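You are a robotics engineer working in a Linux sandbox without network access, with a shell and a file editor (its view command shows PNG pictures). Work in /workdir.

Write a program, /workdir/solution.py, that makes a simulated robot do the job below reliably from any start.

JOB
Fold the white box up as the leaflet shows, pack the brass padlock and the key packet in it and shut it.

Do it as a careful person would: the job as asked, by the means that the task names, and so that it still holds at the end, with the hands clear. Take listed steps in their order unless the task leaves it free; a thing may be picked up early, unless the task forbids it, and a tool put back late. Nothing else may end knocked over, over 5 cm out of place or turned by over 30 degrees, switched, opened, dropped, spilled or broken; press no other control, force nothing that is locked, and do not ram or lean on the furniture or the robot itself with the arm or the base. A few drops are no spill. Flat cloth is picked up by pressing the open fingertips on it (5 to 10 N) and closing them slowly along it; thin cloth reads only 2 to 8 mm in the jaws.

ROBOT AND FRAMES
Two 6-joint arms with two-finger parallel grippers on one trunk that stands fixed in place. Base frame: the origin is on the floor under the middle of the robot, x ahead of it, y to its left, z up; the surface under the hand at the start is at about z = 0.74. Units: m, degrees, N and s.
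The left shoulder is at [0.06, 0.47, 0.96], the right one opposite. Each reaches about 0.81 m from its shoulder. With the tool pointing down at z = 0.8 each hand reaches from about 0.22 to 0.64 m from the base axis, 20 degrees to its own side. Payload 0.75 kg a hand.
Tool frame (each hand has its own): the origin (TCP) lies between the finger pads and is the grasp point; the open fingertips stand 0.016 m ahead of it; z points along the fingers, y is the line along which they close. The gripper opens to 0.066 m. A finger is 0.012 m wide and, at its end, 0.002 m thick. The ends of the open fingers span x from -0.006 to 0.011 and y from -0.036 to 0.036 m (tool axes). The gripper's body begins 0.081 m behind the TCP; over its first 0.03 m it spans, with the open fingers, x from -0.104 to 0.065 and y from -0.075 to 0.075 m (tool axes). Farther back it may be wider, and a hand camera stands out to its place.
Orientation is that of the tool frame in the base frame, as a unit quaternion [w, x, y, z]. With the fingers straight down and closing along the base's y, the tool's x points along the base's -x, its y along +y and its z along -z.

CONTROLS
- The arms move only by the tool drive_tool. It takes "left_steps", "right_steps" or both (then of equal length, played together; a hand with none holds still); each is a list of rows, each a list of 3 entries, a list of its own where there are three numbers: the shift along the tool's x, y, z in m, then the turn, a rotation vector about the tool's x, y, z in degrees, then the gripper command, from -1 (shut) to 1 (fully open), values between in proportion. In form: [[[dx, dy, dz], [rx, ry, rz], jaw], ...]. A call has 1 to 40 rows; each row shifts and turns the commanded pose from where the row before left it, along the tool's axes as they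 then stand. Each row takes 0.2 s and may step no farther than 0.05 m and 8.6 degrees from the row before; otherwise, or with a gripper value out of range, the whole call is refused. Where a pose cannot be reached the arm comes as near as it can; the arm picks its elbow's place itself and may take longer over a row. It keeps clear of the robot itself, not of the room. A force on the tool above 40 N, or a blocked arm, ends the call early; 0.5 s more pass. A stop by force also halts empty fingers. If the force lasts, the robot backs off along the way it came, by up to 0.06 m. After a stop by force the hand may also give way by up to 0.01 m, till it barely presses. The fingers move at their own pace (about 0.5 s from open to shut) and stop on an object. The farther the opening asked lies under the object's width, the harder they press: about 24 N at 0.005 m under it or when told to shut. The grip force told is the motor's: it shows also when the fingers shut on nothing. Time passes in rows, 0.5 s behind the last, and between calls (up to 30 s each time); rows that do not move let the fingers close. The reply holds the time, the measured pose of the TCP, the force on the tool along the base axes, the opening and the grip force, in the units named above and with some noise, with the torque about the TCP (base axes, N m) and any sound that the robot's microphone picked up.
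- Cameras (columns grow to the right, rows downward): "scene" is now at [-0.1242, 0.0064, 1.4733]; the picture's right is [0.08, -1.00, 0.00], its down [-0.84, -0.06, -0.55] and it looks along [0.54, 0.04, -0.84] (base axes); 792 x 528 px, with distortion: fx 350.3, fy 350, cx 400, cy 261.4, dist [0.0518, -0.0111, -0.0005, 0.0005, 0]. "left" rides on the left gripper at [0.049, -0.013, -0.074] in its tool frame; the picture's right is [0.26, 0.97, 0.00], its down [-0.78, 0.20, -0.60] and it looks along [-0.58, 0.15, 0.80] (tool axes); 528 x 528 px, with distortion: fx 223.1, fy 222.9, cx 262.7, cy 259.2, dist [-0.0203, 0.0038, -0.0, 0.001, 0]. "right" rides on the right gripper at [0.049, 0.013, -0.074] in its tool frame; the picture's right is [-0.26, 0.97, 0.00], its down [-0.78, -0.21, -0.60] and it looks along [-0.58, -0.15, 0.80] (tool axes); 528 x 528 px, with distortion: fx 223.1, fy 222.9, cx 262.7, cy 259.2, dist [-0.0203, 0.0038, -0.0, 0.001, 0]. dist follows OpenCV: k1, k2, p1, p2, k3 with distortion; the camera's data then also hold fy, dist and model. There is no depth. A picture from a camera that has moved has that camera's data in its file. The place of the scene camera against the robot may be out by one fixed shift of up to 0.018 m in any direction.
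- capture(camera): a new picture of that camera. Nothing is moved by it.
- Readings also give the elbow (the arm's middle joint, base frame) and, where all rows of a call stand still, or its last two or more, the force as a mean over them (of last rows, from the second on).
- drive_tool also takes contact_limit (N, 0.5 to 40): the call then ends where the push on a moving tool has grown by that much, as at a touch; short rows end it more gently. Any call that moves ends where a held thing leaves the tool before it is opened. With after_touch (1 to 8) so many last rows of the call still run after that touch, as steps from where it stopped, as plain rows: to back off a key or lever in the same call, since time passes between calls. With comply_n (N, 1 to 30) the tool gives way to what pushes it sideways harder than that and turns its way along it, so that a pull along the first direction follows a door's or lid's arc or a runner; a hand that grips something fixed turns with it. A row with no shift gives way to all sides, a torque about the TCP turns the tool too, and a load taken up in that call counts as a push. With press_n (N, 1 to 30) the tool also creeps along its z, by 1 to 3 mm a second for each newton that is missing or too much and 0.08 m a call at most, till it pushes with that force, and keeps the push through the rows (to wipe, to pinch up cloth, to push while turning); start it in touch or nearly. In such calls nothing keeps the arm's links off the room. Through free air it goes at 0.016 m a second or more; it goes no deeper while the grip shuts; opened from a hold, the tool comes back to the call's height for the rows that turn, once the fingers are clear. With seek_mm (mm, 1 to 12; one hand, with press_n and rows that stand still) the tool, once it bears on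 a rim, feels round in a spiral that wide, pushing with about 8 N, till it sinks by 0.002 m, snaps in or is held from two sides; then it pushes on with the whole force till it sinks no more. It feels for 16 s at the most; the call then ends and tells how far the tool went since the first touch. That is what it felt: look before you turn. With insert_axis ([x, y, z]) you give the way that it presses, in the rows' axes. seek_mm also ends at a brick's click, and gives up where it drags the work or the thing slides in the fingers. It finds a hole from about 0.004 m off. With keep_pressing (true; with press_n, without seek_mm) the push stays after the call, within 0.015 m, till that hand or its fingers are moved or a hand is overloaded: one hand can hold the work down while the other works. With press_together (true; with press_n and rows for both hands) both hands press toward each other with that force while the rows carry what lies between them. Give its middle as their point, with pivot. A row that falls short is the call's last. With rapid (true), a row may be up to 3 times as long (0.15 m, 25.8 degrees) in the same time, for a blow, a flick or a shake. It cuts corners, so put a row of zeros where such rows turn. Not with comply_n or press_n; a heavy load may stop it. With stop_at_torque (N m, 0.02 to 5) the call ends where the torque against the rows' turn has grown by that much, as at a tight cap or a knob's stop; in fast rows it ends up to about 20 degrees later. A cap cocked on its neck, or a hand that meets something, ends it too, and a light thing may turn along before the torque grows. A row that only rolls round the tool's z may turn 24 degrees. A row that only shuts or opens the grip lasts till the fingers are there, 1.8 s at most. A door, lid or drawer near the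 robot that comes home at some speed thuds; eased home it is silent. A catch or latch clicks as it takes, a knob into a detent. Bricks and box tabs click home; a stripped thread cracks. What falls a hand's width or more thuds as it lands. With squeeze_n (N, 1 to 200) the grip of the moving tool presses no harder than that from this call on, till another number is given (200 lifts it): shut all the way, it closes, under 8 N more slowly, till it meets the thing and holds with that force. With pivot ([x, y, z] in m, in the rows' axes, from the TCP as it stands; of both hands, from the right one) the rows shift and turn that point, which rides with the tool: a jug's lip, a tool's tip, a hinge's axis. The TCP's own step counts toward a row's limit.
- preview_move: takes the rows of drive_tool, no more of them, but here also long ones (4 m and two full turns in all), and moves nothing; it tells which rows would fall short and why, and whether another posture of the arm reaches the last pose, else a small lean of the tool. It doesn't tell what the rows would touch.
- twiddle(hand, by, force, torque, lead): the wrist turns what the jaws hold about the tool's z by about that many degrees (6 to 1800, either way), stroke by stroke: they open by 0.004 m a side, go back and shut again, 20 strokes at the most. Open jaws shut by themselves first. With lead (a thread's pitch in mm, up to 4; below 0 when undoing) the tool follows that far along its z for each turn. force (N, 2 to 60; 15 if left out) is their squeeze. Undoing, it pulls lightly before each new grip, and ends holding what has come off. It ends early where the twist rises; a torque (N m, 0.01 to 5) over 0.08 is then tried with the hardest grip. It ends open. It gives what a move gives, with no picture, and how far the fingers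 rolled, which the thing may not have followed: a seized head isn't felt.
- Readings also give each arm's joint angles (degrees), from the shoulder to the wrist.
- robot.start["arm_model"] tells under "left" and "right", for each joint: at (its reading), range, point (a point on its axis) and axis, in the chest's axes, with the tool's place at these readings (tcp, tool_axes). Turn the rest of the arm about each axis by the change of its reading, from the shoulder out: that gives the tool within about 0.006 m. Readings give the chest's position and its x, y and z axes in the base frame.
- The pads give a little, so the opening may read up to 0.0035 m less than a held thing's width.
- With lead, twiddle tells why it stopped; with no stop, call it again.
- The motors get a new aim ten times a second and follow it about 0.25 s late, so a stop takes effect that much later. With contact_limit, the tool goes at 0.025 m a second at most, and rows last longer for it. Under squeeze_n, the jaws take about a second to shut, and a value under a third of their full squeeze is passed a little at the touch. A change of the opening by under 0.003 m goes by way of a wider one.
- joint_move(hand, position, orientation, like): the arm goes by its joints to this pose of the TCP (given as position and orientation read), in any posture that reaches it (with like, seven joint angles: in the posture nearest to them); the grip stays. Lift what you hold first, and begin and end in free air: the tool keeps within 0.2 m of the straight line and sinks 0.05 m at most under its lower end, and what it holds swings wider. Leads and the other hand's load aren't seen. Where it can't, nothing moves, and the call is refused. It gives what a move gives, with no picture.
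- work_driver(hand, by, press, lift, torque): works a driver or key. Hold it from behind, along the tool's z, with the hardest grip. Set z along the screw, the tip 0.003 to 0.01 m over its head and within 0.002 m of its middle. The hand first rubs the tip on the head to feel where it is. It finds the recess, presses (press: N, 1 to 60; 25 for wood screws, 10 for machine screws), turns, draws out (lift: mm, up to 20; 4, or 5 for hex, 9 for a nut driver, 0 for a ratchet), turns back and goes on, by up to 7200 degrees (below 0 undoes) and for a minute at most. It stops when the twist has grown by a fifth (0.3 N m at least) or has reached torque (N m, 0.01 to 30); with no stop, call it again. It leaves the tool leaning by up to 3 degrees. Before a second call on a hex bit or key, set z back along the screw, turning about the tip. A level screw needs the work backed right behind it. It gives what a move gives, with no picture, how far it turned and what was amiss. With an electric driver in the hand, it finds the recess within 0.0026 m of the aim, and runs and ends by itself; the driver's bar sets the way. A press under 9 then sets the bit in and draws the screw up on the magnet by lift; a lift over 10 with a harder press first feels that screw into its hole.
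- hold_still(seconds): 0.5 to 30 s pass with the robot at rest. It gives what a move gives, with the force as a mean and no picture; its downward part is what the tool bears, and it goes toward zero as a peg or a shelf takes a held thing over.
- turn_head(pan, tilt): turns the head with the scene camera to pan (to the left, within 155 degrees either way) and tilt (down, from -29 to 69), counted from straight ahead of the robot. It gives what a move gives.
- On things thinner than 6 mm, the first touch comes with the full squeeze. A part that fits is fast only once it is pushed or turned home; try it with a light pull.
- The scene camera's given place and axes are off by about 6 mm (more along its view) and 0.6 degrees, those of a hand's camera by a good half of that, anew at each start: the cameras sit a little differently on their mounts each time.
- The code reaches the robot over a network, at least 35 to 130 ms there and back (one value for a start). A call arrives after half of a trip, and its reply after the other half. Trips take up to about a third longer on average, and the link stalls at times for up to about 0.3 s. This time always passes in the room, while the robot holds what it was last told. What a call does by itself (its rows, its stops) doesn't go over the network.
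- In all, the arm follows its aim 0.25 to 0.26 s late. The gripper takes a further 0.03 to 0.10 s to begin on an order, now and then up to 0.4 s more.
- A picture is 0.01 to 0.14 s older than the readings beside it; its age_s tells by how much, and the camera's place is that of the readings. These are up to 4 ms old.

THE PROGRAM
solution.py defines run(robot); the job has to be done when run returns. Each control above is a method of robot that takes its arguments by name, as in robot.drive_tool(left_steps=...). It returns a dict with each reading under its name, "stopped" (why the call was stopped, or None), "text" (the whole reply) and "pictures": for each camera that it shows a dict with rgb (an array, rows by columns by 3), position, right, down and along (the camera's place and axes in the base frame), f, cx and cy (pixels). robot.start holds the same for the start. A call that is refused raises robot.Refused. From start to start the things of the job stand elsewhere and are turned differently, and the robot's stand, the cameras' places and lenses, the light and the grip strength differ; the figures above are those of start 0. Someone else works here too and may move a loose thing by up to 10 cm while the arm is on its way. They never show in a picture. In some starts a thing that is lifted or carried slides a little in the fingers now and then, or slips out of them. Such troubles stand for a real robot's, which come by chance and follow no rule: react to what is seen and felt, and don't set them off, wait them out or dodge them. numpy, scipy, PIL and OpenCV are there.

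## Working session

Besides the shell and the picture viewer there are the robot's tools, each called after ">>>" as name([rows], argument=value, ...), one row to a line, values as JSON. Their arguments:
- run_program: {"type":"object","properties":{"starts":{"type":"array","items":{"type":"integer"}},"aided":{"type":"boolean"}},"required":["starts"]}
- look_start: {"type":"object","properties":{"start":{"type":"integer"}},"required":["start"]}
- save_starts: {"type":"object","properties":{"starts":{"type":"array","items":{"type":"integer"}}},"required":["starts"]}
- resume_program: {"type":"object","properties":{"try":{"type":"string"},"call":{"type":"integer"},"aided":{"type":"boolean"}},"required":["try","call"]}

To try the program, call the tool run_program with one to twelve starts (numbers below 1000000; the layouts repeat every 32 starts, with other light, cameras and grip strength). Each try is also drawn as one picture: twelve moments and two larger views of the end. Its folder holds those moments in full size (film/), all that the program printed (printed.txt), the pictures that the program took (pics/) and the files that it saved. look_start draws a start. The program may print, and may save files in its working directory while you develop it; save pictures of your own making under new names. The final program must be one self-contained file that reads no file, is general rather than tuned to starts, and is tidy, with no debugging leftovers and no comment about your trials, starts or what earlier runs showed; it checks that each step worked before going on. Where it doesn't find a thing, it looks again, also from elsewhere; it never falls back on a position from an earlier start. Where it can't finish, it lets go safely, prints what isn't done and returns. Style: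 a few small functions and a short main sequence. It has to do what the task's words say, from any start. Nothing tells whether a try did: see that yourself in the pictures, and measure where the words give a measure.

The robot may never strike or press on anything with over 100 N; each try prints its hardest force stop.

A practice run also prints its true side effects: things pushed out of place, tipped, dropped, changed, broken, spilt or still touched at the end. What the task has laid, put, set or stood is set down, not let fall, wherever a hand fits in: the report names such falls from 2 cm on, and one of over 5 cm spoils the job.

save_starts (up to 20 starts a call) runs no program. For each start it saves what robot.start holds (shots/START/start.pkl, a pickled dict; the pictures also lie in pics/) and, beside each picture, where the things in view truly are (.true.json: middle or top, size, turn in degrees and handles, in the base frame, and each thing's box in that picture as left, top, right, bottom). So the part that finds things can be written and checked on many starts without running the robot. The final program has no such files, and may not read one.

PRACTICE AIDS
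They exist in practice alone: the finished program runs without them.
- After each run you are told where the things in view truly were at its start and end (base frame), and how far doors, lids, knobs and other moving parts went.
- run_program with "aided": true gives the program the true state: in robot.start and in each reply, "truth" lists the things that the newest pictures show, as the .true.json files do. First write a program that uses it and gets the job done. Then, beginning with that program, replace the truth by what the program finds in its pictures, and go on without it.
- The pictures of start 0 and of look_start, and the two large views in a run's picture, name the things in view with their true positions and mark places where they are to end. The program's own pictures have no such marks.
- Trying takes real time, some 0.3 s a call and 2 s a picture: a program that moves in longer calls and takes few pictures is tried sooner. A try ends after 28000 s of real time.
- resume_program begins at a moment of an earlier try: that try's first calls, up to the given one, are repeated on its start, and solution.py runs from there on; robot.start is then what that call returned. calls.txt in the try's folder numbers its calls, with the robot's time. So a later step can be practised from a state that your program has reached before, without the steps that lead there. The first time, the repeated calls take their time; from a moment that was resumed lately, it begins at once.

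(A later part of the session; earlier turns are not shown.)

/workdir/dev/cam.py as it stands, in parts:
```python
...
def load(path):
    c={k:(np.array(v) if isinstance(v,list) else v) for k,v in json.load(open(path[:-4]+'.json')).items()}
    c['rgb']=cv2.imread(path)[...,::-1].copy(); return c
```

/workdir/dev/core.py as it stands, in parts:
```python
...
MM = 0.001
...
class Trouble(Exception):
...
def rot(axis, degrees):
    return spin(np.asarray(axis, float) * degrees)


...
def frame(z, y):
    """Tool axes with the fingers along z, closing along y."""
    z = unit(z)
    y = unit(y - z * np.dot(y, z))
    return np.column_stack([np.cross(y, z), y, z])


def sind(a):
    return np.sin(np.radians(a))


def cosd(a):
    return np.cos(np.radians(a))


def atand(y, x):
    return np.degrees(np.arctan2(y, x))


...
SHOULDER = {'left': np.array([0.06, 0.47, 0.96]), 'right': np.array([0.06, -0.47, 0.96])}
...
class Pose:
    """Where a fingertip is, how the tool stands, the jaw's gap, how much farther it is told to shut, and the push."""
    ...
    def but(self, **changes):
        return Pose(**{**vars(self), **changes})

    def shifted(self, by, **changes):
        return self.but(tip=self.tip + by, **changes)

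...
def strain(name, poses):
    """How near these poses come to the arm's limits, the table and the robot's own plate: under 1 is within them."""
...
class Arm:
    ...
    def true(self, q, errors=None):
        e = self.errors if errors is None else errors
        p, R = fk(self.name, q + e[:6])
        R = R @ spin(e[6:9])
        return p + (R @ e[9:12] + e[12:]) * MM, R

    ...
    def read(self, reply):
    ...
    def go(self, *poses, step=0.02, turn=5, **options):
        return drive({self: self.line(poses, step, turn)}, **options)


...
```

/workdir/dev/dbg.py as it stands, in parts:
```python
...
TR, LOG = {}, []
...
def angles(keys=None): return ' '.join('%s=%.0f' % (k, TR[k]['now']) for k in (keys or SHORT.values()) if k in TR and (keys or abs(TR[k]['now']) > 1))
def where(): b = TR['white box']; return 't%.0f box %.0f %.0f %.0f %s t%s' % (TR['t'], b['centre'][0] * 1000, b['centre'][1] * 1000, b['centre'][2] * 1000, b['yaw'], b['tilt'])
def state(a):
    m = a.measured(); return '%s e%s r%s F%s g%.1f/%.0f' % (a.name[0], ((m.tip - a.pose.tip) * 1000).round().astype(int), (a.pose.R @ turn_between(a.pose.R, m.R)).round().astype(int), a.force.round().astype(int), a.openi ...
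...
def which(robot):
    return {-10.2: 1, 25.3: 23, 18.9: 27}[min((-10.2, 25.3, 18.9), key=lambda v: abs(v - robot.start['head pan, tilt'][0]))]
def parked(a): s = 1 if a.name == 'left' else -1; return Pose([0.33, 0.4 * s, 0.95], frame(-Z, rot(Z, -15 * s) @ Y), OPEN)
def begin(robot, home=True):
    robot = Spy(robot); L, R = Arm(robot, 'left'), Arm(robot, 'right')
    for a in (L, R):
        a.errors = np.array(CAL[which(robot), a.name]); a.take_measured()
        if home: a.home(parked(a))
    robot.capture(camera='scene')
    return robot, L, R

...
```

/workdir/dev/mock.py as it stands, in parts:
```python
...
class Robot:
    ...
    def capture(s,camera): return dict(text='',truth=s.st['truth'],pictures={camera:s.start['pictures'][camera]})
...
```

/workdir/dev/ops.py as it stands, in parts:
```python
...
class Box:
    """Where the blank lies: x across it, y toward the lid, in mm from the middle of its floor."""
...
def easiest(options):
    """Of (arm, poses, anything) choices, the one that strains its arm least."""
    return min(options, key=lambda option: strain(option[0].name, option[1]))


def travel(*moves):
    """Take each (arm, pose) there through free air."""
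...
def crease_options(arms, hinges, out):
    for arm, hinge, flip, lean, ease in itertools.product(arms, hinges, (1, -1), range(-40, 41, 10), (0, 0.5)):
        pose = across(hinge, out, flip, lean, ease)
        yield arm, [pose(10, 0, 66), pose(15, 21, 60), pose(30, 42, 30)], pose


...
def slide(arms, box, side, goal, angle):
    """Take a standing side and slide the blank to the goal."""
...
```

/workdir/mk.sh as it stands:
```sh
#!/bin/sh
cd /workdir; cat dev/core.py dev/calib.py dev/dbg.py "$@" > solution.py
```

```bash
cd /workdir && cat dev/core.py
```

```text
import itertools

import cv2
import numpy as np
from scipy.ndimage import gaussian_filter, map_coordinates
from scipy.optimize import least_squares
from scipy.spatial.transform import Rotation

X, Y, Z = np.eye(3)
MM = 0.001
TABLE = 0.74
OPEN = 0.066


class Trouble(Exception):
    pass


# ---------------------------------------------------------------- geometry

def unit(v):
    return np.asarray(v, float) / np.linalg.norm(v)


def spin(vector):
    """Rotation matrix of a rotation vector in degrees."""
    return cv2.Rodrigues(np.radians(np.asarray(vector, float)))[0]


def rot(axis, degrees):
    return spin(np.asarray(axis, float) * degrees)


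def turn_between(A, B):
    return Rotation.from_matrix(A.T @ B).as_rotvec(degrees=True)


def frame(z, y):
    """Tool axes with the fingers along z, closing along y."""
    z = unit(z)
    y = unit(y - z * np.dot(y, z))
    return np.column_stack([np.cross(y, z), y, z])


def sind(a):
    return np.sin(np.radians(a))


def cosd(a):
    return np.cos(np.radians(a))


def atand(y, x):
    return np.degrees(np.arctan2(y, x))


# ---------------------------------------------------------------- the arms

SHOULDER = {'left': np.array([0.06, 0.47, 0.96]), 'right': np.array([0.06, -0.47, 0.96])}
JOINT_SIGN = {'left': np.array([-1, 1, 1, -1, 1, -1]), 'right': np.ones(6)}
UPPER, BEND, FORE, HAND = 0.3059, 11.15, 0.3, 0.2
LOWEST, HIGHEST = np.array([-170, -100, 5, -140, 4, -170]), np.array([170, 70, 170, 140, 124, 170])
GAIN = np.array([1.3, 5.2, 4.2, 1.0, 1.4, 0.6])     # N m per degree of lag
FLIP = np.array([[0., 0, 1], [0, 1, 0], [-1, 0, 0]])


def links(name, q):
    """Joint axes, a point on each, and the tool's pose."""
    A = rot(Z, q[0])
    elbow = SHOULDER[name] + A @ rot(Y, q[1] + BEND) @ Z * UPPER
    F = A @ rot(Y, q[1] + q[2] - 90)
    G = F @ rot(X, q[3])
    R = G @ rot(Y, q[4]) @ rot(X, q[5]) @ FLIP
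    wrist = elbow + F[:, 0] * FORE
    axes = np.array([Z, A[:, 1], A[:, 1], F[:, 0], G[:, 1], R[:, 2]])
    return axes, np.array([SHOULDER[name], SHOULDER[name], elbow, wrist, wrist, wrist]), wrist + R[:, 2] * HAND, R


def fk(name, q):
    return links(name, q)[2:]


def ik(name, p, R):
    w = p - R[:, 2] * HAND - SHOULDER[name]
    d = np.linalg.norm(w)
    if not 0.1 < d < UPPER + FORE - 0.001:
        return None
    azimuth, rise = atand(w[1], w[0]), atand(w[2], np.hypot(w[0], w[1]))
    a = np.degrees(np.arccos((UPPER ** 2 + d * d - FORE ** 2) / (2 * UPPER * d)))
    b = np.degrees(np.arccos((FORE ** 2 + d * d - UPPER ** 2) / (2 * FORE * d)))
    M = (rot(Z, azimuth) @ rot(Y, b - rise)).T @ R @ FLIP.T
    return np.array([azimuth, 90 - rise - a - BEND, a + b + BEND, atand(M[1, 0], -M[2, 0]),
                     np.degrees(np.arccos(np.clip(M[0, 0], -1, 1))), atand(M[0, 1], M[0, 2])])


def fingertip(R, gap, finger):
    """The lowest corner of a fingertip (finger -1 or 1; 0 is midway), in tool axes."""
    return np.array([3.85 * MM - 5 * MM * np.clip(R[2, 0] / 0.08, -1, 1), finger * gap / 2, 16.3 * MM])


class Pose:
    """Where a fingertip is, how the tool stands, the jaw's gap, how much farther it is told to shut, and the push."""

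    def __init__(self, tip, R, gap=0.0, finger=0, bite=0.0, push=(0, 0, 0)):
        self.tip, self.R, self.gap, self.finger = np.array(tip, float), R, gap, finger
        self.bite, self.push = bite, np.array(push, float)

    def but(self, **changes):
        return Pose(**{**vars(self), **changes})

    def shifted(self, by, **changes):
        return self.but(tip=self.tip + by, **changes)

    def tcp(self):
        return self.tip - self.R @ fingertip(self.R, self.gap, self.finger)

    def about(self, finger):
        """The same pose, told by another finger."""
        return self.but(tip=self.tcp() + self.R @ fingertip(self.R, self.gap, finger), finger=finger)

    def toward(self, other, t):
        mix = {k: getattr(self, k) * (1 - t) + getattr(other, k) * t for k in ('tip', 'gap', 'bite', 'push')}
        return self.but(R=self.R @ spin(turn_between(self.R, other.R) * t), **mix)


BODY = np.array([[-104, 21, -81], [-104, -21, -81], [65, 25, -75], [65, -25, -75],
                 [25, 75, -81], [-25, 75, -81], [25, -75, -81], [-25, -75, -81]]) * MM


def strain(name, poses):
    """How near these poses come to the arm's limits, the table and the robot's own plate: under 1 is within them."""
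    worst, before = 0, None
    for pose in poses:
        p = pose.tcp()
        q = ik(name, p, pose.R)
        if q is None:
            return 9
        body = p + BODY @ pose.R.T
        wrist = p - pose.R[:, 2] * HAND
        plate = np.maximum(np.vstack([body, wrist - 0.035 * (X + Z)])[:, [0, 2]] - [0.175, 0.845], -1).max(1).min()
        worst = max(worst, (np.linalg.norm(wrist - SHOULDER[name]) - 0.47) / 0.11,
                    1 - np.minimum(q - LOWEST, HIGHEST - q).min() / 25,
                    1 - (body[:, 2].min() - TABLE - 0.008) / 0.03, 1 - plate / 0.04,
                    0 if before is None else np.abs(q - before).max() / 120)
        before = q
    return worst


class Arm:
    def __init__(self, robot, name):
        self.robot, self.name = robot, name
        self.errors = np.zeros(15)      # joint offsets, tool turn, tool shift and base shift that the readings lack
        self.read(robot.start)
        self.pose = Pose(Z, np.eye(3), min(self.opening, OPEN))
        self.take_measured()

    def true(self, q, errors=None):
        e = self.errors if errors is None else errors
        p, R = fk(self.name, q + e[:6])
        R = R @ spin(e[6:9])
        return p + (R @ e[9:12] + e[12:]) * MM, R

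    def joints(self, pose):
        e = self.errors
        q = ik(self.name, pose.tcp() - (pose.R @ e[9:12] + e[12:]) * MM, pose.R @ spin(e[6:9]).T)
        if q is None:
            raise Trouble(f'a pose is out of the {self.name} arm\'s reach')
        return q - e[:6]

    def read(self, reply):
        name = self.name
        self.read_pose = np.array(reply[name + '_position']), Rotation.from_quat(np.roll(reply[name + '_orientation'], -1)).as_matrix()
        q = np.delete(reply[name + '_joint angles'], 2) * JOINT_SIGN[name]
        finer = ik(name, *self.read_pose)
        self.read_q = finer if finer is not None and np.abs(finer - q).max() < 1 else q
        self.opening, self.grip = reply[name + '_opening'], reply[name + '_finger_force']
        self.force = np.array(reply[name + '_contact_force'])

    def measured(self):
        p, R = self.true(self.read_q)
        return self.pose.but(tip=p + R @ fingertip(R, self.opening, self.pose.finger), R=R, gap=self.opening)

    def take_measured(self):
        """Go on from where the arm has stopped."""
        self.aim, self.q, self.sense = self.read_pose, self.read_q, np.zeros(6)
        self.pose = self.measured().but(push=(0, 0, 0), gap=self.pose.gap)

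    def row(self, q, pose):
        """A row that brings the joints to q, allowing for their sag, their friction and the push."""
        self.sense = np.clip(self.sense + 8 * (q - self.q), -1, 1)
        axes, points, p, R = links(self.name, q)
        tip = p + R @ fingertip(R, pose.gap, pose.finger)
        lever = np.linalg.norm(((points[3] + tip) / 2 - points[0])[:2]) - 0.345
        sag = np.array([0, -0.87 - 2.9 * lever, -0.3, 0, 0, 0])
        play = np.array([0.1, 0.67 + lever, 0.35, 0.2, 0.35, 0.3])
        aim = fk(self.name, q + sag + play * self.sense + np.cross(axes, tip - points) @ pose.push / GAIN)
        row = [(self.aim[1].T @ (aim[0] - self.aim[0])).tolist(), turn_between(self.aim[1], aim[1]).tolist(),
               float(np.clip((pose.gap - pose.bite) / (OPEN / 2) - 1, -1, 1))]
        self.aim, self.q, self.pose = aim, q, pose
        return row

    def line(self, poses, step=0.02, turn=5):
        """Rows that take the fingertip straight from pose to pose."""
        rows = []
        for goal in poses:
            start = self.pose.about(goal.finger)
            n = max(np.linalg.norm(goal.tip - start.tip) / step, np.linalg.norm(turn_between(start.R, goal.R)) / turn,
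                    np.linalg.norm(goal.push - start.push) / 6, abs(goal.gap - start.gap) * abs(goal.finger) / 0.012, 1)
            n = int(np.ceil(n - 0.01))
            for pose in (start.toward(goal, (i + 1) / n) for i in range(n)):
                rows.append(self.row(self.joints(pose), pose))
        return rows

    def swing(self, goal):
        """Rows that go by the joints, through free air."""
        q0, q1 = self.q, self.joints(goal)
        for n in itertools.count(1):
            way = [q0 + (q1 - q0) * i / n for i in range(n + 1)]
            tools = [fk(self.name, q) for q in way]
            if all(np.linalg.norm(a[0] - b[0]) < 0.09 and np.linalg.norm(turn_between(a[1], b[1])) < 16
                   for a, b in zip(tools, tools[1:])):
                return [self.row(q, goal) for q in way[1:]]

    def home(self, goal):
        """A joint move, which also fixes where the commanded pose is."""
        q = self.joints(goal)
        p, R = fk(self.name, q)
        reply = self.robot.joint_move(hand=self.name, position=p.tolist(), orientation=np.roll(Rotation.from_matrix(R).as_quat(), 1).tolist(),
                                      like=np.insert(q * JOINT_SIGN[self.name], 2, 0).tolist())
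        self.read(reply)
        self.take_measured()
        self.aim = p, R

    def go(self, *poses, step=0.02, turn=5, **options):
        return drive({self: self.line(poses, step, turn)}, **options)


def drive(plans, **options):
    """Play the rows of one or both arms. True if they ran to their end."""
    n = max(map(len, plans.values()))
    plans = {arm: rows + [[[0, 0, 0], [0, 0, 0], rows[-1][2]]] * (n - len(rows)) for arm, rows in plans.items()}
    robot = next(iter(plans)).robot
    for i in range(0, n, 40):
        steps = {arm.name + '_steps': rows[i:i + 40] for arm, rows in plans.items()}
        rapid = any(np.linalg.norm(r[0]) > 0.049 or np.linalg.norm(r[1]) > 8.5 for rows in steps.values() for r in rows)
        reply = robot.drive_tool(**steps, **options, **({'rapid': True} if rapid else {}))
        for arm in plans:
            arm.read(reply)
        short = [arm for arm in plans if reply['stopped'] or any(
            'out of reach' in line and arm.name in line for line in reply['text'].split('\n'))]
        for arm in short:
            arm.take_measured()
        if short:
            return False
    return True
```

```bash
cd /workdir && cat dev/ops.py dev/dbg.py dev/calib.py dev/f1.py
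```

```text
CARD = 3 * MM


class Box:
    """Where the blank lies: x across it, y toward the lid, in mm from the middle of its floor."""

    def __init__(self, centre, yaw):
        self.centre, self.yaw = np.array([centre[0], centre[1], TABLE]), yaw
        self.R = rot(Z, yaw)
        self.x, self.y = self.R[:, 0], self.R[:, 1]

    def __call__(self, x, y, z=0):
        return self.centre + self.R @ [x, y, z] * MM


def easiest(options):
    """Of (arm, poses, anything) choices, the one that strains its arm least."""
    return min(options, key=lambda option: strain(option[0].name, option[1]))


def travel(*moves):
    """Take each (arm, pose) there through free air."""
    plans = {}
    for arm, goal in moves:
        rows = []
        if arm.pose.tip[2] < TABLE + 0.085:
            rows = arm.line([arm.pose.shifted(Z * (TABLE + 0.1 - arm.pose.tip[2]), push=(0, 0, 0))], step=0.03)
        over = goal.shifted(Z * max(0, TABLE + 0.1 - goal.tip[2]))
        plans[arm] = rows + arm.swing(over) + arm.line([goal], step=0.025)
    if not drive(plans):
        raise Trouble('a hand met something on its way')


def across(hinge, out, flip, lean, ease):
    """Poses that straddle a crease: one fingertip rests inside it while the hand rolls the other one up."""
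    def pose(inside, roll, gap, lift=0, push=0, bite=0):
        R = rot(np.cross(out, Z), roll) @ rot(out, lean * (1 - ease * max(roll, 0) / 42)) @ frame(-Z, -out * flip)
        return Pose(hinge - out * inside * MM + Z * lift * MM, R, gap * MM, flip, bite * MM, -Z * push)
    return pose


def crease_options(arms, hinges, out):
    for arm, hinge, flip, lean, ease in itertools.product(arms, hinges, (1, -1), range(-40, 41, 10), (0, 0.5)):
        pose = across(hinge, out, flip, lean, ease)
        yield arm, [pose(10, 0, 66), pose(15, 21, 60), pose(30, 42, 30)], pose


def crease(arm, pose, out, length, key):
    def show(t): print(' ', t, where(), angles(key), state(arm))
    inside = (66 - length) / 2
    roll = -1.9
    travel((arm, pose(inside, roll, 66, lift=12)))
    show('hover')
    arm.go(pose(inside, roll, 66, lift=-1), pose(inside, roll, 66, push=12), step=0.005)
    for _ in range(2):
        off = np.degrees(np.arcsin(-arm.measured().R[2, 1] * arm.pose.finger)) + 1.9
        if abs(off) < 0.3:
            break
        roll -= off
        arm.go(pose(inside, roll, 66, push=12))
    show('down %.1f' % off)
    arm.go(*[pose(inside, roll, length + inside, push=14, bite=7)] * 5, squeeze_n=8)
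    show('pinch')
    arm.go(pose(inside, 21, length + inside - 1.5, push=14, bite=7), pose(inside, 42, length + inside - 4, push=14, bite=7), turn=3)
    show('roll')
    reach = length * cosd(25)
    inside = 62 - reach
    arm.go(pose(inside - 6, 42, 66, push=5), pose(inside - 6, 0, 66, lift=1), pose(inside, 0, 66, lift=3), pose(inside, 0, 66, push=12), turn=7)
    show('back')
    arm.go(*[pose(inside, 0, 61, push=14, bite=8)] * 4, pose(inside, 20, 56, push=14, bite=8), pose(inside, 36, 46, push=14, bite=8), turn=3)
    show('roll2')
    arm.go(pose(inside, 42, 30, push=14, bite=2), *[pose(inside, 42, 12, push=14, bite=2)] * 2)
    show('shut2')
    arm.go(pose(inside, 30, 45, push=5), pose(inside, 0, 66, lift=2), pose(36, 0, 66, lift=3), pose(36, 0, 66, push=12), turn=7)
    show('back')
    arm.go(*[pose(36, r, g, push=14, bite=2) for r, g in ((17, 60), (33, 51), (42, 34), (42, 12), (42, 9), (42, 9))], turn=4, squeeze_n=15)
    show('shut3')
    arm.go(pose(36, 42, 34, push=8), pose(36, 30, 55, push=5), pose(36, 10, 66, lift=2), pose(28, 10, 66, lift=20), pose(28, 10, 66, lift=70), turn=7, squeeze_n=200)
    show('done')


def wall_grip(box, side, along, flip, lean, angle=90, depth=22):
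    """A pose with the jaws round a standing side."""
    out = box.x * side
    up = out * cosd(angle) + Z * sind(angle)
    R = rot(np.cross(out, Z), angle - 90) @ rot(out, lean) @ frame(-Z, out * flip)
    return Pose(box(86.5 * side, along, 1.5) + up * depth * MM, R, 0.04)


def slide(arms, box, side, goal, angle):
    """Take a standing side and slide the blank to the goal."""
    arm, (here, there), _ = easiest((arm, [wall_grip(b, side, along, flip, lean, angle) for b in (box, goal)], None)
                                    for arm in arms for along in (-30, 0, 30) for flip in (1, -1) for lean in range(-40, 41, 10))
    travel((arm, here))
    arm.go(here.but(gap=CARD, bite=0.01), *[here.but(gap=CARD, bite=0.01)] * 2)
    print('  grip', where(), angles(), state(arm))
    arm.go(there.but(gap=CARD, bite=0.01), step=0.012, turn=3)
    print('  slid', where(), angles(), state(arm))
    arm.go(there, there, there.shifted(Z * 0.06))
    return arm
import pickle
np.set_printoptions(suppress=True, linewidth=200)
SHORT = {'white box ' + k: v for k, v in {'right side': 'R', 'left side': 'L', 'right front ear': 'rf', 'left front ear': 'lf', 'right back ear': 'rb', 'left back ear': 'lb', 'front wall': 'F', 'wall top': 'T', 'inner wall': 'I', 'back wall': 'B', 'lid': 'lid', 'right lid wing': 'rw', 'left lid wing': 'lw', 'lid flap': 'flap'}.items()}
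TR, LOG = {}, []
class Spy:
    def __init__(s, robot): s.robot = robot; s.start = robot.start; s.Refused = robot.Refused; s.note(robot.start)
    def note(s, r):
        for t in r.get('truth', []): TR[SHORT.get(t['name'], t['name'])] = t
        TR['t'] = r.get('t', TR.get('t'))
    def __getattr__(s, k):
        def call(**kw):
            r = getattr(s.robot, k)(**kw); s.note(r); s.last = r
            ex = [l for l in r['text'].split('\n') if l and not l.startswith(('t:', 'left_', 'right_', 'chest', 'head pan', 'left joints', 'right joints', 'stops so far'))]
            if ex and k != 'capture': print('  !', r['t'], ' | '.join(ex)[:170])
            return r
        return call
def angles(keys=None): return ' '.join('%s=%.0f' % (k, TR[k]['now']) for k in (keys or SHORT.values()) if k in TR and (keys or abs(TR[k]['now']) > 1))
def where(): b = TR['white box']; return 't%.0f box %.0f %.0f %.0f %s t%s' % (TR['t'], b['centre'][0] * 1000, b['centre'][1] * 1000, b['centre'][2] * 1000, b['yaw'], b['tilt'])
def state(a):
    m = a.measured(); return '%s e%s r%s F%s g%.1f/%.0f' % (a.name[0], ((m.tip - a.pose.tip) * 1000).round().astype(int), (a.pose.R @ turn_between(a.pose.R, m.R)).round().astype(int), a.force.round().astype(int), a.opening * 1000, a.grip)
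def true_box():
    b = TR['white box']; Rb = rot(Z, b['yaw']); c = np.array([b['centre'][0], b['centre'][1], TABLE])
    return c, Rb
def which(robot):
    return {-10.2: 1, 25.3: 23, 18.9: 27}[min((-10.2, 25.3, 18.9), key=lambda v: abs(v - robot.start['head pan, tilt'][0]))]
def parked(a): s = 1 if a.name == 'left' else -1; return Pose([0.33, 0.4 * s, 0.95], frame(-Z, rot(Z, -15 * s) @ Y), OPEN)
def begin(robot, home=True):
    robot = Spy(robot); L, R = Arm(robot, 'left'), Arm(robot, 'right')
    for a in (L, R):
        a.errors = np.array(CAL[which(robot), a.name]); a.take_measured()
        if home: a.home(parked(a))
    robot.capture(camera='scene')
    return robot, L, R

_drive = drive
def drive(plans, **kw):
    ok = _drive(plans, **kw)
    for a in plans:
        if ok: LOG.append(dict(name=a.name, aim=ik(a.name, *a.aim), q=a.q, sense=a.sense, qm=a.read_q, push=a.pose.push, F=a.force, M=np.array(a.robot.last[a.name + '_torque']), t=TR['t']))
    pickle.dump(LOG, open('log.pkl', 'wb'))
    return ok
CAL={(1, 'right'): [-1.217, -0.36, 0.136, 4.171, -1.234, 0.696, 0.025, -0.503, 0.696, -0.078, 0.079, -0.396, -4.247, -3.9, -1.274], (1, 'left'): [0.708, 0.071, 0.209, -2.061, 2.185, -1.392, -0.196, 0.138, -1.392, -0.326, -0.122, 0.427, 7.474, 0.942, 1.815], (23, 'right'): [-0.786, -0.497, 0.307, 3.245, -2.949, 1.822, 0.086, -0.11, 1.822, -0.143, 0.14, 0.179, -8.451, -4.278, -0.625], (23, 'left'): [-0.69, -0.328, 0.475, 1.194, -2.766, -1.416, -0.134, -0.212, -1.416, -0.509, 0.158, 0.052, -5.945, 1.186, 1.095], (27, 'right'): [0.865, 0.045, -0.027, -2.334, -1.004, 0.362, 0.053, -0.096, 0.362, -0.071, 0.158, 0.283, -2.46, -0.013, -0.909], (27, 'left'): [0.584, -0.128, -0.213, -2.409, 2.965, 0.852, -0.372, -0.291, 0.853, -0.66, 0.117, 0.495, 9.49, 1.977, -0.25]}
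def see(robot):
    return Box(TR['white box']['centre'], TR['white box']['yaw'])
def side_up(robot, arms, side):
    box = see(robot)
    arm, poses, pose = easiest(crease_options(arms, [box(86.5 * side, y, 3) for y in (-45, 0, 45)], box.x * side))
    print('side', side, arm.name, 'strain %.2f' % strain(arm.name, poses), poses[0].R[:, 2].round(2), poses[0].finger)
    crease(arm, pose, box.x * side, 53, ['R' if side > 0 else 'L'])
    return arm
def run(robot):
    robot, L, R = begin(robot)
    side_up(robot, [R], 1)
    if TR['R']['now'] < 50: return
    slide([R], see(robot), 1, Box([0.395, -0.03], 180), TR['R']['now'])
    side_up(robot, [R], -1)
    travel((R, parked(R)))
    print(where(), angles())
```

```bash
cd /workdir && ls start0/pics shots/1 shots/1/pics runs | head -80; cat dev/vis0.py dev/cam.py dev/mock.py dev/mont.py; ls tmp
```

```text
runs:
003_start3
004_start0
005_start22
006_start22
007_start22
008_start1
009_start1
010_start7
011_start7
012_start7
013_start1
013_start23
013_start27
014_start23
015_start23
016_start23
017_start23
018_start23
019_start23
020_start1
021_start1
022_start1
023_start23
024_start23
025_start23
026_start23
027_start23
028_start23
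029_start1
029_start27
030_start1
030_start27
031_start1
031_start27
032_start1
032_start27
033_start1
033_start23
033_start27

shots/1:
pics
start.pkl

shots/1/pics:
000_left.json
000_left.png
000_left.true.json
000_right.json
000_right.png
000_right.true.json
000_scene.json
000_scene.png
000_scene.true.json

start0/pics:
000_left.json
000_left.png
000_right.json
000_right.png
000_scene.json
000_scene.png
from scipy.optimize import least_squares
from scipy.ndimage import map_coordinates, gaussian_filter
def lens(c, V):
    x, y = V[..., 0] / V[..., 2], V[..., 1] / V[..., 2]; k1, k2, p1, p2, k3 = c['dist']; r = x * x + y * y; f = 1 + k1 * r + k2 * r * r + k3 * r ** 3
    return np.stack([c['f'] * (x * f + 2 * p1 * x * y + p2 * (r + 2 * x * x)) + c['cx'], c['fy'] * (y * f + p1 * (r + 2 * y * y) + 2 * p2 * x * y) + c['cy']], -1)
def at(im, q): return map_coordinates(im, [q[..., 1], q[..., 0]], order=1, mode='nearest')
def rv2R(v): return Rot.from_rotvec(v).as_matrix()
MOUNT = {n: (np.array([0.0485, s * 0.013, -0.074]), np.array([[-s * 0.2562, 0.9666, 0], [-0.7759, -s * 0.2055, -0.5964], [-0.5763, -s * 0.153, 0.8027]]).T) for n, s in (('left', -1), ('right', 1))}
def finger_edges(gap):
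    P, T = [], []
    for s in (1, -1):
        A, B = np.array([-1.2, gap * 500, 16.1]), np.array([8.9, gap * 500 + 0.2, 16.5])
        for a, b, n in ((A + 25 * np.array([-.352, .093, -1]), A, 12), (A, B, 8), (B, B + 20 * np.array([.215, .379, -1]), 12)):
            t = np.linspace(.15, .85, n)[:, None]; P.append((a + (b - a) * t) * [1, s, 1]); T.append(np.tile((b - a) * [s, 1, s], (n, 1)))
    return np.vstack(P) / 1000, np.vstack(T) / 1e6
def find_mount(name, pics, gap):
    p0, Rc = MOUNT[name]; P, T = finger_edges(gap); x = np.zeros(3); c = pics[0]
    lin = gaussian_filter(np.mean([c['rgb'].astype(float).mean(2) for c in pics], 0), 0.7)
    for rg in (22, 16, 12, 8, 5, 3, 3):
        uv = lens(c, (P - p0 - x) @ Rc); t = lens(c, (P + T - p0 - x) @ Rc) - uv; n = np.c_[-t[:, 1], t[:, 0]]; n /= np.linalg.norm(n, axis=1)[:, None]
        if at(lin, uv + 22 * n).mean() < at(lin, uv - 22 * n).mean(): n = -n
        s = np.arange(-rg, rg + .1, 0.25); q = uv[:, None] + s[None, :, None] * n[:, None]
        gr = (at(lin, q + 0.5 * n[:, None]) - at(lin, q - 0.5 * n[:, None])); e = q[np.arange(len(q)), gr.argmax(1)]; ok = gr.max(1) > 6
        r = least_squares(lambda x: np.r_[((lens(c, (P - p0 - x) @ Rc) - e) * n).sum(1) * ok, x / 0.01], x, loss='cauchy', f_scale=max(.5, rg / 5)); x = r.x
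    return p0 + x, np.median(abs(r.fun))
OUTLINE = [[(0, -182.6), (28, -182.6)], [(32, -185.7), (63, -185.7)], [(67, -182.6), (82.5, -182.6)], [(82.5, -182.6), (84.6, -131.5)],
 [(89.5, -127.8), (128, -127.8), (137.6, -107.5), (137.6, -70)], [(139.5, -68), (139.5, 68)], [(137.6, 70), (137.6, 107.5), (128, 127.8), (89.5, 127.8)],
 [(90, 132.5), (99, 138), (108, 148), (117, 161.5), (126.6, 180), (126.6, 232.7), (84, 249.6)], [(77, 259), (65.5, 301.6), (0, 301.6)], [(65, -67), (31, -67)], [(31, -63), (65, -63)]]
def outline(step=4):
    P, N = [], []
    for ch in OUTLINE:
        for a, b in zip(ch, ch[1:]):
            a, b = np.array(a, float), np.array(b, float); L = np.linalg.norm(b - a); d = (b - a) / L; n = np.array([d[1], -d[0]])
            if a[1] in (-67, -63): n = -n if False else n
            for t in np.linspace(2, L - 2, max(2, int(L / step))):
                for s in (1, -1): P.append(np.r_[(a + d * t) * [s, 1], 3]); N.append(np.r_[n * [s, 1], 0])
    return np.array(P) / 1000, np.array(N)
def flat_edges(c, pos, Rc, W, NW, rg):
    if 'lin' not in c:
        c['lin'] = gaussian_filter(c['rgb'][..., 2].astype(float), 0.7); mx = c['rgb'].max(2)
        c['dark'] = cv2.dilate(cv2.morphologyEx((mx < 0.38 * np.percentile(mx, 90)).astype(np.uint8), cv2.MORPH_OPEN, np.ones((7, 7))), np.ones((9, 9))).astype(float)
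    pr = lambda P: lens(c, (P - pos) @ Rc)
    uv = pr(W); t = pr(W + np.cross(NW, Z) * 1e-4) - uv; n = np.c_[t[:, 1], -t[:, 0]]; n *= np.sign(((pr(W + NW * 1e-4) - uv) * n).sum(1))[:, None]; n /= np.linalg.norm(n, axis=1)[:, None] + 1e-12
    s = np.arange(-rg, rg + .1, 0.25); q = uv[:, None] + s[None, :, None] * n[:, None]
    gr = at(c['lin'], q - 0.5 * n[:, None]) - at(c['lin'], q + 0.5 * n[:, None]); k = gr.argmax(1); e = q[np.arange(len(q)), k]
    V = (W - pos) @ Rc
    ok = (gr.max(1) > 10) & (at(c['dark'], e) == 0) & (uv > 4).all(1) & (uv[:, 0] < c['rgb'].shape[1] - 5) & (uv[:, 1] < c['rgb'].shape[0] - 5) & (V[:, 2] > 0.03) & (np.hypot(V[:, 0], V[:, 1]) < 1.7 * V[:, 2]) & (k > 0) & (k < len(s) - 1)
    return ok, e, n
import pickle, numpy as np, cv2, json
def proj(c,P):
    d=P-c['position']; X=np.stack([d@c['right'],d@c['down'],d@c['along']],-1)
    x,y=X[...,0]/X[...,2],X[...,1]/X[...,2]; k1,k2,p1,p2,k3=c['dist']; r=x*x+y*y; f=1+k1*r+k2*r*r+k3*r**3
    return np.stack([c['f']*(x*f+2*p1*x*y+p2*(r+2*x*x))+c['cx'],c['fy']*(y*f+p1*(r+2*y*y)+2*p2*x*y)+c['cy']],-1)
def load(path):
    c={k:(np.array(v) if isinstance(v,list) else v) for k,v in json.load(open(path[:-4]+'.json')).items()}
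    c['rgb']=cv2.imread(path)[...,::-1].copy(); return c
import sys, pickle, json, os, copy
import numpy as np
S=int(sys.argv[1]); G={}
exec(open('/workdir/solution.py').read(),G)
from scipy.spatial.transform import Rotation as Rot
q2R=lambda q:Rot.from_quat(np.roll(q,-1)).as_matrix()
class Robot:
    class Refused(Exception): pass
    def __init__(s):
        s.start=pickle.load(open(f'/workdir/shots/{S}/start.pkl','rb')); s.start['truth']=json.load(open(f'/workdir/shots/{S}/pics/000_scene.true.json'))['things']
        s.st={k:v for k,v in s.start.items() if k!='pictures'}; s.st['text']=''; s.st['stopped']=None; s.q={}; s.n=0; s.lo={}; s.hi={}
        s.P={n:(np.array(s.st[n+'_position']),q2R(s.st[n+'_orientation'])) for n in('left','right')}
    def drive_tool(s,**kw):
        for n in('left','right'):
            p,R=s.P[n]
            for d,w,j in kw.get(n+'_steps',[]):
                assert np.linalg.norm(d)<=0.05*(3 if kw.get('rapid') else 1) and np.linalg.norm(w)<=8.6*(3 if kw.get('rapid') else 1) and abs(j)<=1,(d,w,j)
                p=p+R@d; R=R@Rot.from_rotvec(w,degrees=True).as_matrix(); s.n+=1
                q=s.q[n]=G['ik'](n,p,R); s.st[n+'_opening']=(j+1)*0.033
                s.lo[n]=np.minimum(s.lo.get(n,q),q); s.hi[n]=np.maximum(s.hi.get(n,q),q)
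                s.st[n+'_joint angles']=np.insert(q*(np.array([-1,1,1,-1,1,-1]) if n=='left' else 1),2,0).tolist()
            s.P[n]=p,R; s.st[n+'_position']=p.tolist(); s.st[n+'_orientation']=np.roll(Rot.from_matrix(R).as_quat(),1).tolist()
        return dict(s.st)
    def joint_move(s,hand,position,orientation,like=None):
        s.P[hand]=np.array(position),q2R(orientation); s.q[hand]=G['ik'](hand,*s.P[hand])
        return s.drive_tool(**{hand+'_steps':[[[0,0,0],[0,0,0],s.st[hand+'_opening']/0.0331-1]]})
    def capture(s,camera): return dict(text='',truth=s.st['truth'],pictures={camera:s.start['pictures'][camera]})
    def hold_still(s,**kw): return dict(s.st)
    def turn_head(s,**kw): return dict(s.st)
os.chdir('/workdir/tmp'); r=Robot()
import io,contextlib
with contextlib.redirect_stdout(io.StringIO()) if len(sys.argv)<3 else contextlib.nullcontext(): G['run'](r)
print('ok rows',r.n); [print(n,r.lo[n].round(),r.hi[n].round()) for n in r.lo]
import sys, cv2, numpy as np, glob
# usage: mont.py run cols scale n1 n2 ...   (hand pictures are turned upright)
run=glob.glob(f'runs/{int(sys.argv[1]):03d}_*')[0]; cols=int(sys.argv[2]); sc=float(sys.argv[3])
fs=sorted(glob.glob(run+'/pics/*.png'),key=lambda f:(int(f.split('/')[-1].split('_')[0]),f))
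sel=sys.argv[4:]
if sel and sel[0]=='last': fs=fs[-int(sel[1]):]
elif sel and sel[0]=='from': fs=[f for f in fs if int(f.split('/')[-1].split('_')[0])>=int(sel[1])][:int(sel[2]) if len(sel)>2 else 99]
elif sel: fs=[f for f in fs if int(f.split('/')[-1].split('_')[0]) in map(int,sel)]
ims=[]
for f in fs:
    im=cv2.imread(f)
    if 'scene' in f: im=cv2.resize(im[110:374,264:528],(528,528),interpolation=cv2.INTER_CUBIC)
    else: im=cv2.rotate(im,cv2.ROTATE_180)
    im=cv2.resize(im,None,fx=sc,fy=sc,interpolation=cv2.INTER_AREA if sc<1 else cv2.INTER_CUBIC)
    cv2.putText(im,f.split('/')[-1][:-4],(3,15),0,0.5,(0,255,255),1); ims.append(im)
while len(ims)%cols: ims.append(ims[0]*0)
cv2.imwrite('tmp/a.png',np.vstack([np.hstack(ims[i:i+cols]) for i in range(0,len(ims),cols)]))
a.png
b.png
cal.pkl
cal.py
cal2.py
cal3.py
e.py
feas.py
fing.py
fit.py
geo.py
kp.py
kp2.py
kp3.py
log.pkl
ov0.png
ov1.png
stiff.py
t.py
top.py
top2.py
```

View /workdir/start0/pics/000_scene.png

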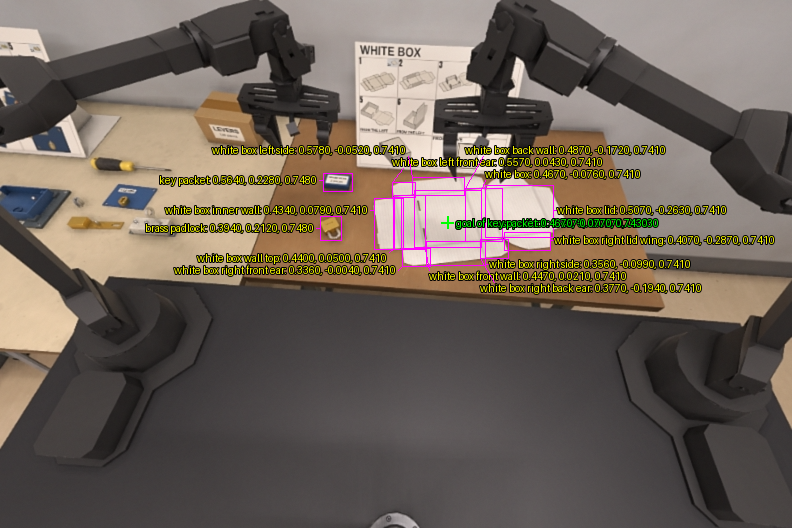

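```bash
cd /workdir && cat dev/f2.py && python3 - <<'E'
import json,numpy as np
for s in range(32):
    T={t['name']:t for c in ('scene','left','right') for t in json.load(open(f'shots/{s}/pics/000_{c}.true.json'))['things']}
    b=T['white box']; p=T.get('brass padlock'); k=T.get('key packet')
    f=lambda t:'%4.0f %4.0f %4.0f'%(t['centre'][0]*1000,t['centre'][1]*1000,t['yaw']) if t else '-'
    print(s,'box',f(b),'| lock',f(p),'| key',f(k),[n for n in T if not n.startswith(('white box','brass pad','key pack'))])
E
```

```text
def see(robot): return Box(TR['white box']['centre'], TR['white box']['yaw'])
def run(robot):
    robot, L, R = begin(robot)
    arm = R; s = which(robot)
    trials = {1: [(l, f, t, 8, 18) for l, f in ((0, -1), (-20, -1), (-20, 1)) for t in (-2.0, -2.5, -3.0, -3.5)],
              23: [(l, f, -2.6, q, 18) for l, f in ((0, 1), (-25, 1), (-25, -1)) for q in (4, 6, 10, 14)],
              27: [(l, f, t, 6, n) for l, f in ((0, -1), (-25, -1), (-25, 1)) for t, n in ((-2.3, 10), (-2.8, 10), (-2.3, 22), (-2.8, 22))]}[s]
    last = None
    for lean, flip, tilt, sq, N in trials:
        box = see(robot)
        pose = across(box(86.5, 45, 3), box.x, flip, lean, 0)
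        roll = tilt; a = 8
        if last != (lean, flip): travel((arm, pose(a, roll, 66, lift=12)))
        last = lean, flip
        arm.go(pose(a, roll, 66, lift=8), pose(a, roll, 66, lift=-1), pose(a, roll, 66, push=N), step=0.006, squeeze_n=200)
        T = lambda: np.degrees(np.arcsin(-arm.measured().R[2, 1] * flip))
        A = lambda: 86.5 - (arm.measured().tip - see(robot).centre) @ box.x * 1000
        line = 'lean %d flip %d tilt %.1f sq %d N %d | T%.1f a%.1f Fz%d' % (lean, flip, tilt, sq, N, T(), A(), arm.force[2])
        arm.go(*[pose(a, roll, 53 + a, push=N, bite=8)] * 5, squeeze_n=sq)
        line += ' | T%.1f a%.1f g%.1f/%.0f R%.1f' % (T(), A(), arm.opening * 1000, arm.grip, TR['R']['now'])
        arm.go(pose(a, 12, 53 + a, push=N, bite=8), turn=2.5)
        print(line, '| a%.1f g%.1f/%.0f R%.1f' % (A(), arm.opening * 1000, arm.grip, TR['R']['now']))
        # lay the flap down again with the outer finger
        arm.go(pose(a, 5, 66, lift=3), pose(a, 5, 66, lift=22), pose(a + 25, 0, 66, lift=22), pose(a + 25, -2, 66, push=8), pose(a + 25, -2, 66, push=8), pose(a + 25, 0, 66, lift=14), squeeze_n=200)
0 box  467  -76 -168 | lock  394  212  123 | key  564  228  -92 []
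1 box  422  -65  173 | lock  492  198   16 | key  410  216    3 []
2 box  469 -122  175 | lock  291  162   54 | key  442  141 -158 ['lever key']
3 box  465 -177  -12 | lock  383  188 -121 | key  607  177 -143 ['lever key']
4 box  337 -123 -155 | lock  278  110  -80 | key  445  174  123 []
5 box  430  -57 -170 | lock  313  152 -141 | key  601  171 -150 ['deadbolt', 'keyhole curtain', 'lock case']
6 box  529 -231  167 | lock  580  158   39 | key  455   67  135 []
7 box  469  -47  177 | lock  374  214   19 | key  435  319 -106 []
8 box  342   22 -151 | lock  309  299  152 | key  438  278  -91 []
9 box  353 -215  170 | lock  381  167 -126 | key  548   90  110 ['lever key']
10 box  364 -126  -17 | lock  559  128 -108 | key  355  209   56 []
11 box  397 -213  168 | lock  373  113   64 | key  581   35   41 ['deadbolt', 'cover screw', 'keyhole curtain', 'lever key', 'lock cover']
12 box  375 -117 -167 | lock  319  121   57 | key  486  171  111 []
13 box  446  -94 -162 | lock  490  254   92 | key  520  178 -105 []
14 box  384 -144 -174 | lock  534   99 -127 | key  630  191  154 []
15 box  327  -49 -172 | lock  300  333  161 | key  367  225   26 []
16 box  379  -54  176 | lock  349  253  178 | key  455  240 -109 []
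17 box  418 -183  177 | lock  689  159  -19 | key  468  240   75 ['cover screw', 'lever key', 'deadbolt']
18 box  413  -80  154 | lock  347  101 -130 | key  605  136 -129 []
19 box  340 -151 -173 | lock  532   80    4 | key  400  183  118 []
20 box  399   23  164 | lock  590  288 -133 | key  344  291  -25 []
21 box  421 -107  168 | lock  319  169  -52 | key  490  233  107 []
22 box  371  -63  179 | lock  292  151  163 | key  486  163  175 []
23 box  424  -49 -173 | lock  382  335  -17 | key  422  204  -35 []
24 box  402 -167 -166 | lock  406   44 -169 | key  564   34  105 []
25 box  483 -154  171 | lock  364  105 -178 | key  477  213  158 []
26 box  427  -89  155 | lock  387  133  107 | key  560  283 -144 ['lever key']
27 box  407  -38 -168 | lock  440  208  -31 | key  602  157  -13 ['lever key']
28 box  458 -101  145 | lock  375  150  142 | key  563  188 -142 []
29 box  309  -32  171 | lock  276  332   -2 | key  492  326  -65 []
30 box  362 -201  152 | lock  320  165   98 | key  404  125   76 []
31 box  387    4  163 | lock  308  218  -47 | key  538  212 -152 ['lever key']
```

```bash
cd /workdir && cp dev/ops.py dev/ops_old.py && python3 - <<'E'
s=open('dev/ops.py').read()
a=s.index('def crease(arm'); b=s.index('def wall_grip')
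new='''def spring_back(peak):
    return 0.585 * (peak - 14)


def pinch_up(arm, pose, length, tilt, key):
    """Pinch a flat flap by its edge and roll it up. True if it came along."""
    inside = min(61 - length, 12)
    gap = length + inside
    travel((arm, pose(inside, tilt, 66, lift=12)))
    arm.go(pose(inside, tilt, 66, lift=-1), pose(inside, tilt, 66, push=20), step=0.006, squeeze_n=200)
    arm.go(*[pose(inside, tilt, gap, push=20, bite=8)] * 5, pose(inside, 12, gap, push=20, bite=8), turn=2.5, squeeze_n=10)
    show('pinch', arm, key)
    if arm.opening / MM > gap - 5:
        arm.go(pose(inside, 40, length + inside * cosd(40), push=14, bite=8), turn=3.5)
        show('roll', arm, key)
        if arm.opening / MM > gap - 8:
            return True
    arm.go(pose(inside, 0, 66, push=5), pose(inside, 0, 66, lift=12), turn=7)
    return False


def ratchet(arm, pose, length, angle, was, top, key):
    """Take a new hold of a flap that stands at this angle and fold it on. Gives how far it went."""
    inside = min(62 - length * cosd(angle), length - 10)
    arm.go(pose(was, 25, 66, push=5), pose(was, 0, 66, lift=2), pose(inside, 0, 66, lift=3), pose(inside, 0, 66, push=14), turn=7, step=0.012)
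    show('back %.0f %.0f' % (angle, inside), arm, key)
    rise = length * sind(angle)

    def ahead(roll):
        return np.degrees(np.arcsin(min((rise + inside * sind(roll)) / length, 1)))
    rolls = [0, 0, 0, top / 3, top * 2 / 3, top]
    arm.go(*[pose(inside, roll, inside * cosd(roll) + length * cosd(ahead(roll)), push=14, bite=8) for roll in rolls], turn=4)
    show('roll', arm, key)
    if ahead(top) < 42:
        return top + ahead(top), inside
    arm.go(*[pose(inside, top, 11, push=14, bite=4)] * 3, squeeze_n=14)
    show('shut', arm, key)
    return 180 - atand(length - inside, 0.75 * inside + 8), inside


def crease(arm, pose, length, key, goal=150, top=40):
    if not any(pinch_up(arm, pose, length, tilt, key) for tilt in (-2.8, -3.2, -2.5)):
        raise Trouble('a flap would not come up')
    peak, inside = 45, min(61 - length, 12)
    for _ in range(4):
        peak, inside = ratchet(arm, pose, length, spring_back(peak), inside, top, key)
        if peak > goal:
            break
    arm.go(pose(inside, top, 34, push=8), pose(inside, 25, 55, push=5), pose(inside, 10, 66, lift=2), pose(28, 10, 66, lift=20),
           pose(28, 10, 66, lift=70), turn=7, squeeze_n=200)
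    show('done %.0f' % peak, arm, key)


'''
s=s[:a]+new+s[b:]
s+='''

def upright(arm, lean, toward, turn):
    """Tool axes with the fingers down, the hand leaning toward a bearing, and the jaws closing along another."""
    return rot(rot(Z, toward) @ Y, lean) @ frame(-Z, rot(Z, turn) @ X)


def stances(arm, place, turns, leans=(0, 10, 20, 30, 40)):
    to = SHOULDER[arm.name] - place
    for lean, aside, turn in itertools.product(leans, (-60, -30, 0, 30, 60), turns):
        if lean or not aside:
            yield upright(arm, lean, atand(to[1], to[0]) + aside, turn)


def hold_down(arm, place):
    """Press the shut fingertips on the card so that it cannot slide."""
    _, (pose,) = easiest((arm, [Pose(place, R)]) for R in stances(arm, place, range(0, 360, 30), (10, 20, 30)))
    travel((arm, pose.shifted(Z * 0.01)))
    arm.go(pose, pose.but(push=-12 * Z), step=0.006)


def sweep_ear(arm, box, side, end, reach):
    """Push an ear round its crease with the shut fingertips."""
    def place(angle, radius, off):
        along, in_ = np.array([0, end]), np.array([-side, 0])
        at = np.array([88 * side, 68.3 * end]) + (along * cosd(angle) + in_ * sind(angle)) * radius + (along * sind(angle) - in_ * cosd(angle)) * off
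        return box(*at, 28)
    way = [place(0, 38, 26)] + [place(angle, 38, 9) for angle in np.linspace(0, reach, 9)]
    _, poses = easiest((arm, [Pose(p, R) for p in way]) for R in stances(arm, way[4], range(0, 360, 30), (0, 10, 20, 30)))
    print('  ear strain %.2f' % strain(arm.name, poses), poses[0].R[:, 2].round(2), poses[0].R[:, 1].round(2))
    travel((arm, poses[0]))
    arm.go(*poses[1:], step=0.015)
    show('swept', arm)
    arm.go(poses[-2].shifted(Z * 0.015), poses[-3].shifted(Z * 0.05))
'''
open('dev/ops.py','w').write(s)
open('dev/dbg.py','a').write('''
VERBOSE = [True]
def show(t, arm, key=None):
    if VERBOSE[0]: print(' ', t, where(), angles(key), state(arm))
def see(robot):
    return Box(TR['white box']['centre'], TR['white box']['yaw'])
''')
open('dev/f3.py','w').write('''
def side_up(robot, arms, side):
    box = see(robot)
    arm, poses, pose = easiest(crease_options(arms, [box(86.5 * side, y, 3) for y in (-45, 0, 45)], box.x * side))
    print('side', side, arm.name, 'strain %.2f' % strain(arm.name, poses), poses[0].R[:, 2].round(2), poses[0].finger)
    crease(arm, pose, 53, ['R' if side > 0 else 'L'], goal=140)
    return arm
def run(robot):
    robot, L, R = begin(robot)
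    side_up(robot, [R], 1)
    slide([R], see(robot), 1, Box([0.395, -0.03], 180), TR['R']['now'])
    VERBOSE[0] = which(robot) == 1
    side_up(robot, [R], -1)
    print(where(), angles())
    VERBOSE[0] = True
    for holder, arm, end in ((R, L, -1), (L, R, 1)):
        box = see(robot)
        travel((arm, parked(arm)))
        hold_down(holder, box(0, -170 * end, 3))
        for side in (1, -1):
            sweep_ear(arm, see(robot), side, end, 150)
        travel((arm, parked(arm)))
        robot.capture(camera='scene')
        print(where(), angles())
''')
E
./mk.sh dev/ops.py dev/f3.py && python3 dev/mock.py 1 v | grep -v "^  [a-z]* .*box" | head -40
```

```text
side 1 right strain 0.38 [ 0.04  0.34 -0.94] -1Traceback (most recent call last):
  File "/workdir/dev/mock.py", line 32, in <module>
    with contextlib.redirect_stdout(io.StringIO()) if len(sys.argv)<3 else contextlib.nullcontext(): G['run'](r)
                                                                                                     ~~~~~~~~^^^
  File "<string>", line 466, in run
  File "<string>", line 462, in side_up
  File "<string>", line 393, in crease
Trouble: a flap would not come up
```

```bash
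cd /workdir && python3 - <<'E'
s=open('dev/mock.py').read()
s=s.replace("os.chdir(","""_read=G['Arm'].read
def read(a,r):
    _read(a,r)
    if hasattr(a,'pose'): a.opening=a.pose.gap
G['Arm'].read=read
os.chdir(""")
open('dev/mock.py','w').write(s)
E
python3 dev/mock.py 1 v | grep -v "^  [a-z].* box" | head -40
```

```text
side 1 right strain 0.38 [ 0.04  0.34 -0.94] -1
side -1 right strain 0.61 [ 0.04  0.34 -0.94] 1
t0 box 422 -65 741 173.0 t0 
  ear strain 0.17 [ 0.46 -0.2  -0.87] [-0.4   0.82 -0.4 ]
  ear strain 0.75 [ 0.35 -0.36 -0.87] [ 0.41 -0.77  0.48]
t0 box 422 -65 741 173.0 t0 
  ear strain 0.03 [-0.15  0.48 -0.87] [0.04 0.88 0.48]
  ear strain 0.08 [ 0.28  0.2  -0.94] [-0.82 -0.46 -0.34]
t0 box 422 -65 741 173.0 t0 
ok rows 481
left [ -67.  -14.   59.  -19.   23. -138.] [-16.  54. 122.  53.  68. 113.]
right [  16.  -11.   55. -144.   22.  -91.] [ 81.  64. 121.  51.  84. 139.]
```

```bash
cd /workdir && python3 - <<'E'
s=open('dev/ops.py').read()
s=s.replace('''def easiest(options):
    """Of (arm, poses, anything) choices, the one that strains its arm least."""
    return min(options, key=lambda option: strain(option[0].name, option[1]))
''','''def easiest(options, uprightness=0):
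    """Of (arm, poses, anything) choices, the one that strains its arm least and, if that is asked for, leans least."""
    return min(options, key=lambda option: max(strain(option[0].name, option[1]), 0.6 * bool(uprightness))
               + uprightness * np.arccos(min(1, -option[1][0].R[2, 2])))
''')
s=s.replace('''        return box(*at, 28)
    way = [place(0, 38, 26)] + [place(angle, 38, 9) for angle in np.linspace(0, reach, 9)]
    _, poses = easiest((arm, [Pose(p, R) for p in way]) for R in stances(arm, way[4], range(0, 360, 30), (0, 10, 20, 30)))
''','''        return box(*at, 52)
    way = [place(0, 36, 32)] + [place(angle, 36, 10) for angle in np.linspace(0, reach, 9)]
    _, poses = easiest(((arm, [Pose(p + R[:, 2] * 0.018, R) for p in way])
                        for R in stances(arm, way[4], range(0, 360, 30), (0, 10, 20, 30))), 0.5)
''')
open('dev/ops.py','w').write(s)
E
./mk.sh dev/ops.py dev/f3.py && python3 dev/mock.py 27 v | grep -v "^  [a-z].* box" | head -40
```

```text
side 1 right strain 0.62 [-0.1   0.49 -0.87] -1
side -1 right strain 1.09 [-0.07  0.33 -0.94] 1Traceback (most recent call last):
  File "/workdir/dev/mock.py", line 37, in <module>
    with contextlib.redirect_stdout(io.StringIO()) if len(sys.argv)<3 else contextlib.nullcontext(): G['run'](r)
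                                                                                                     ~~~~~~~~^^^
  File "<string>", line 471, in run
  File "<string>", line 464, in side_up
  File "<string>", line 393, in crease
  File "<string>", line 393, in <genexpr>
  File "<string>", line 360, in pinch_up
  File "<string>", line 333, in travel
  File "<string>", line 216, in swing
  File "<string>", line 167, in joints
Trouble: a pose is out of the right arm's reach
```

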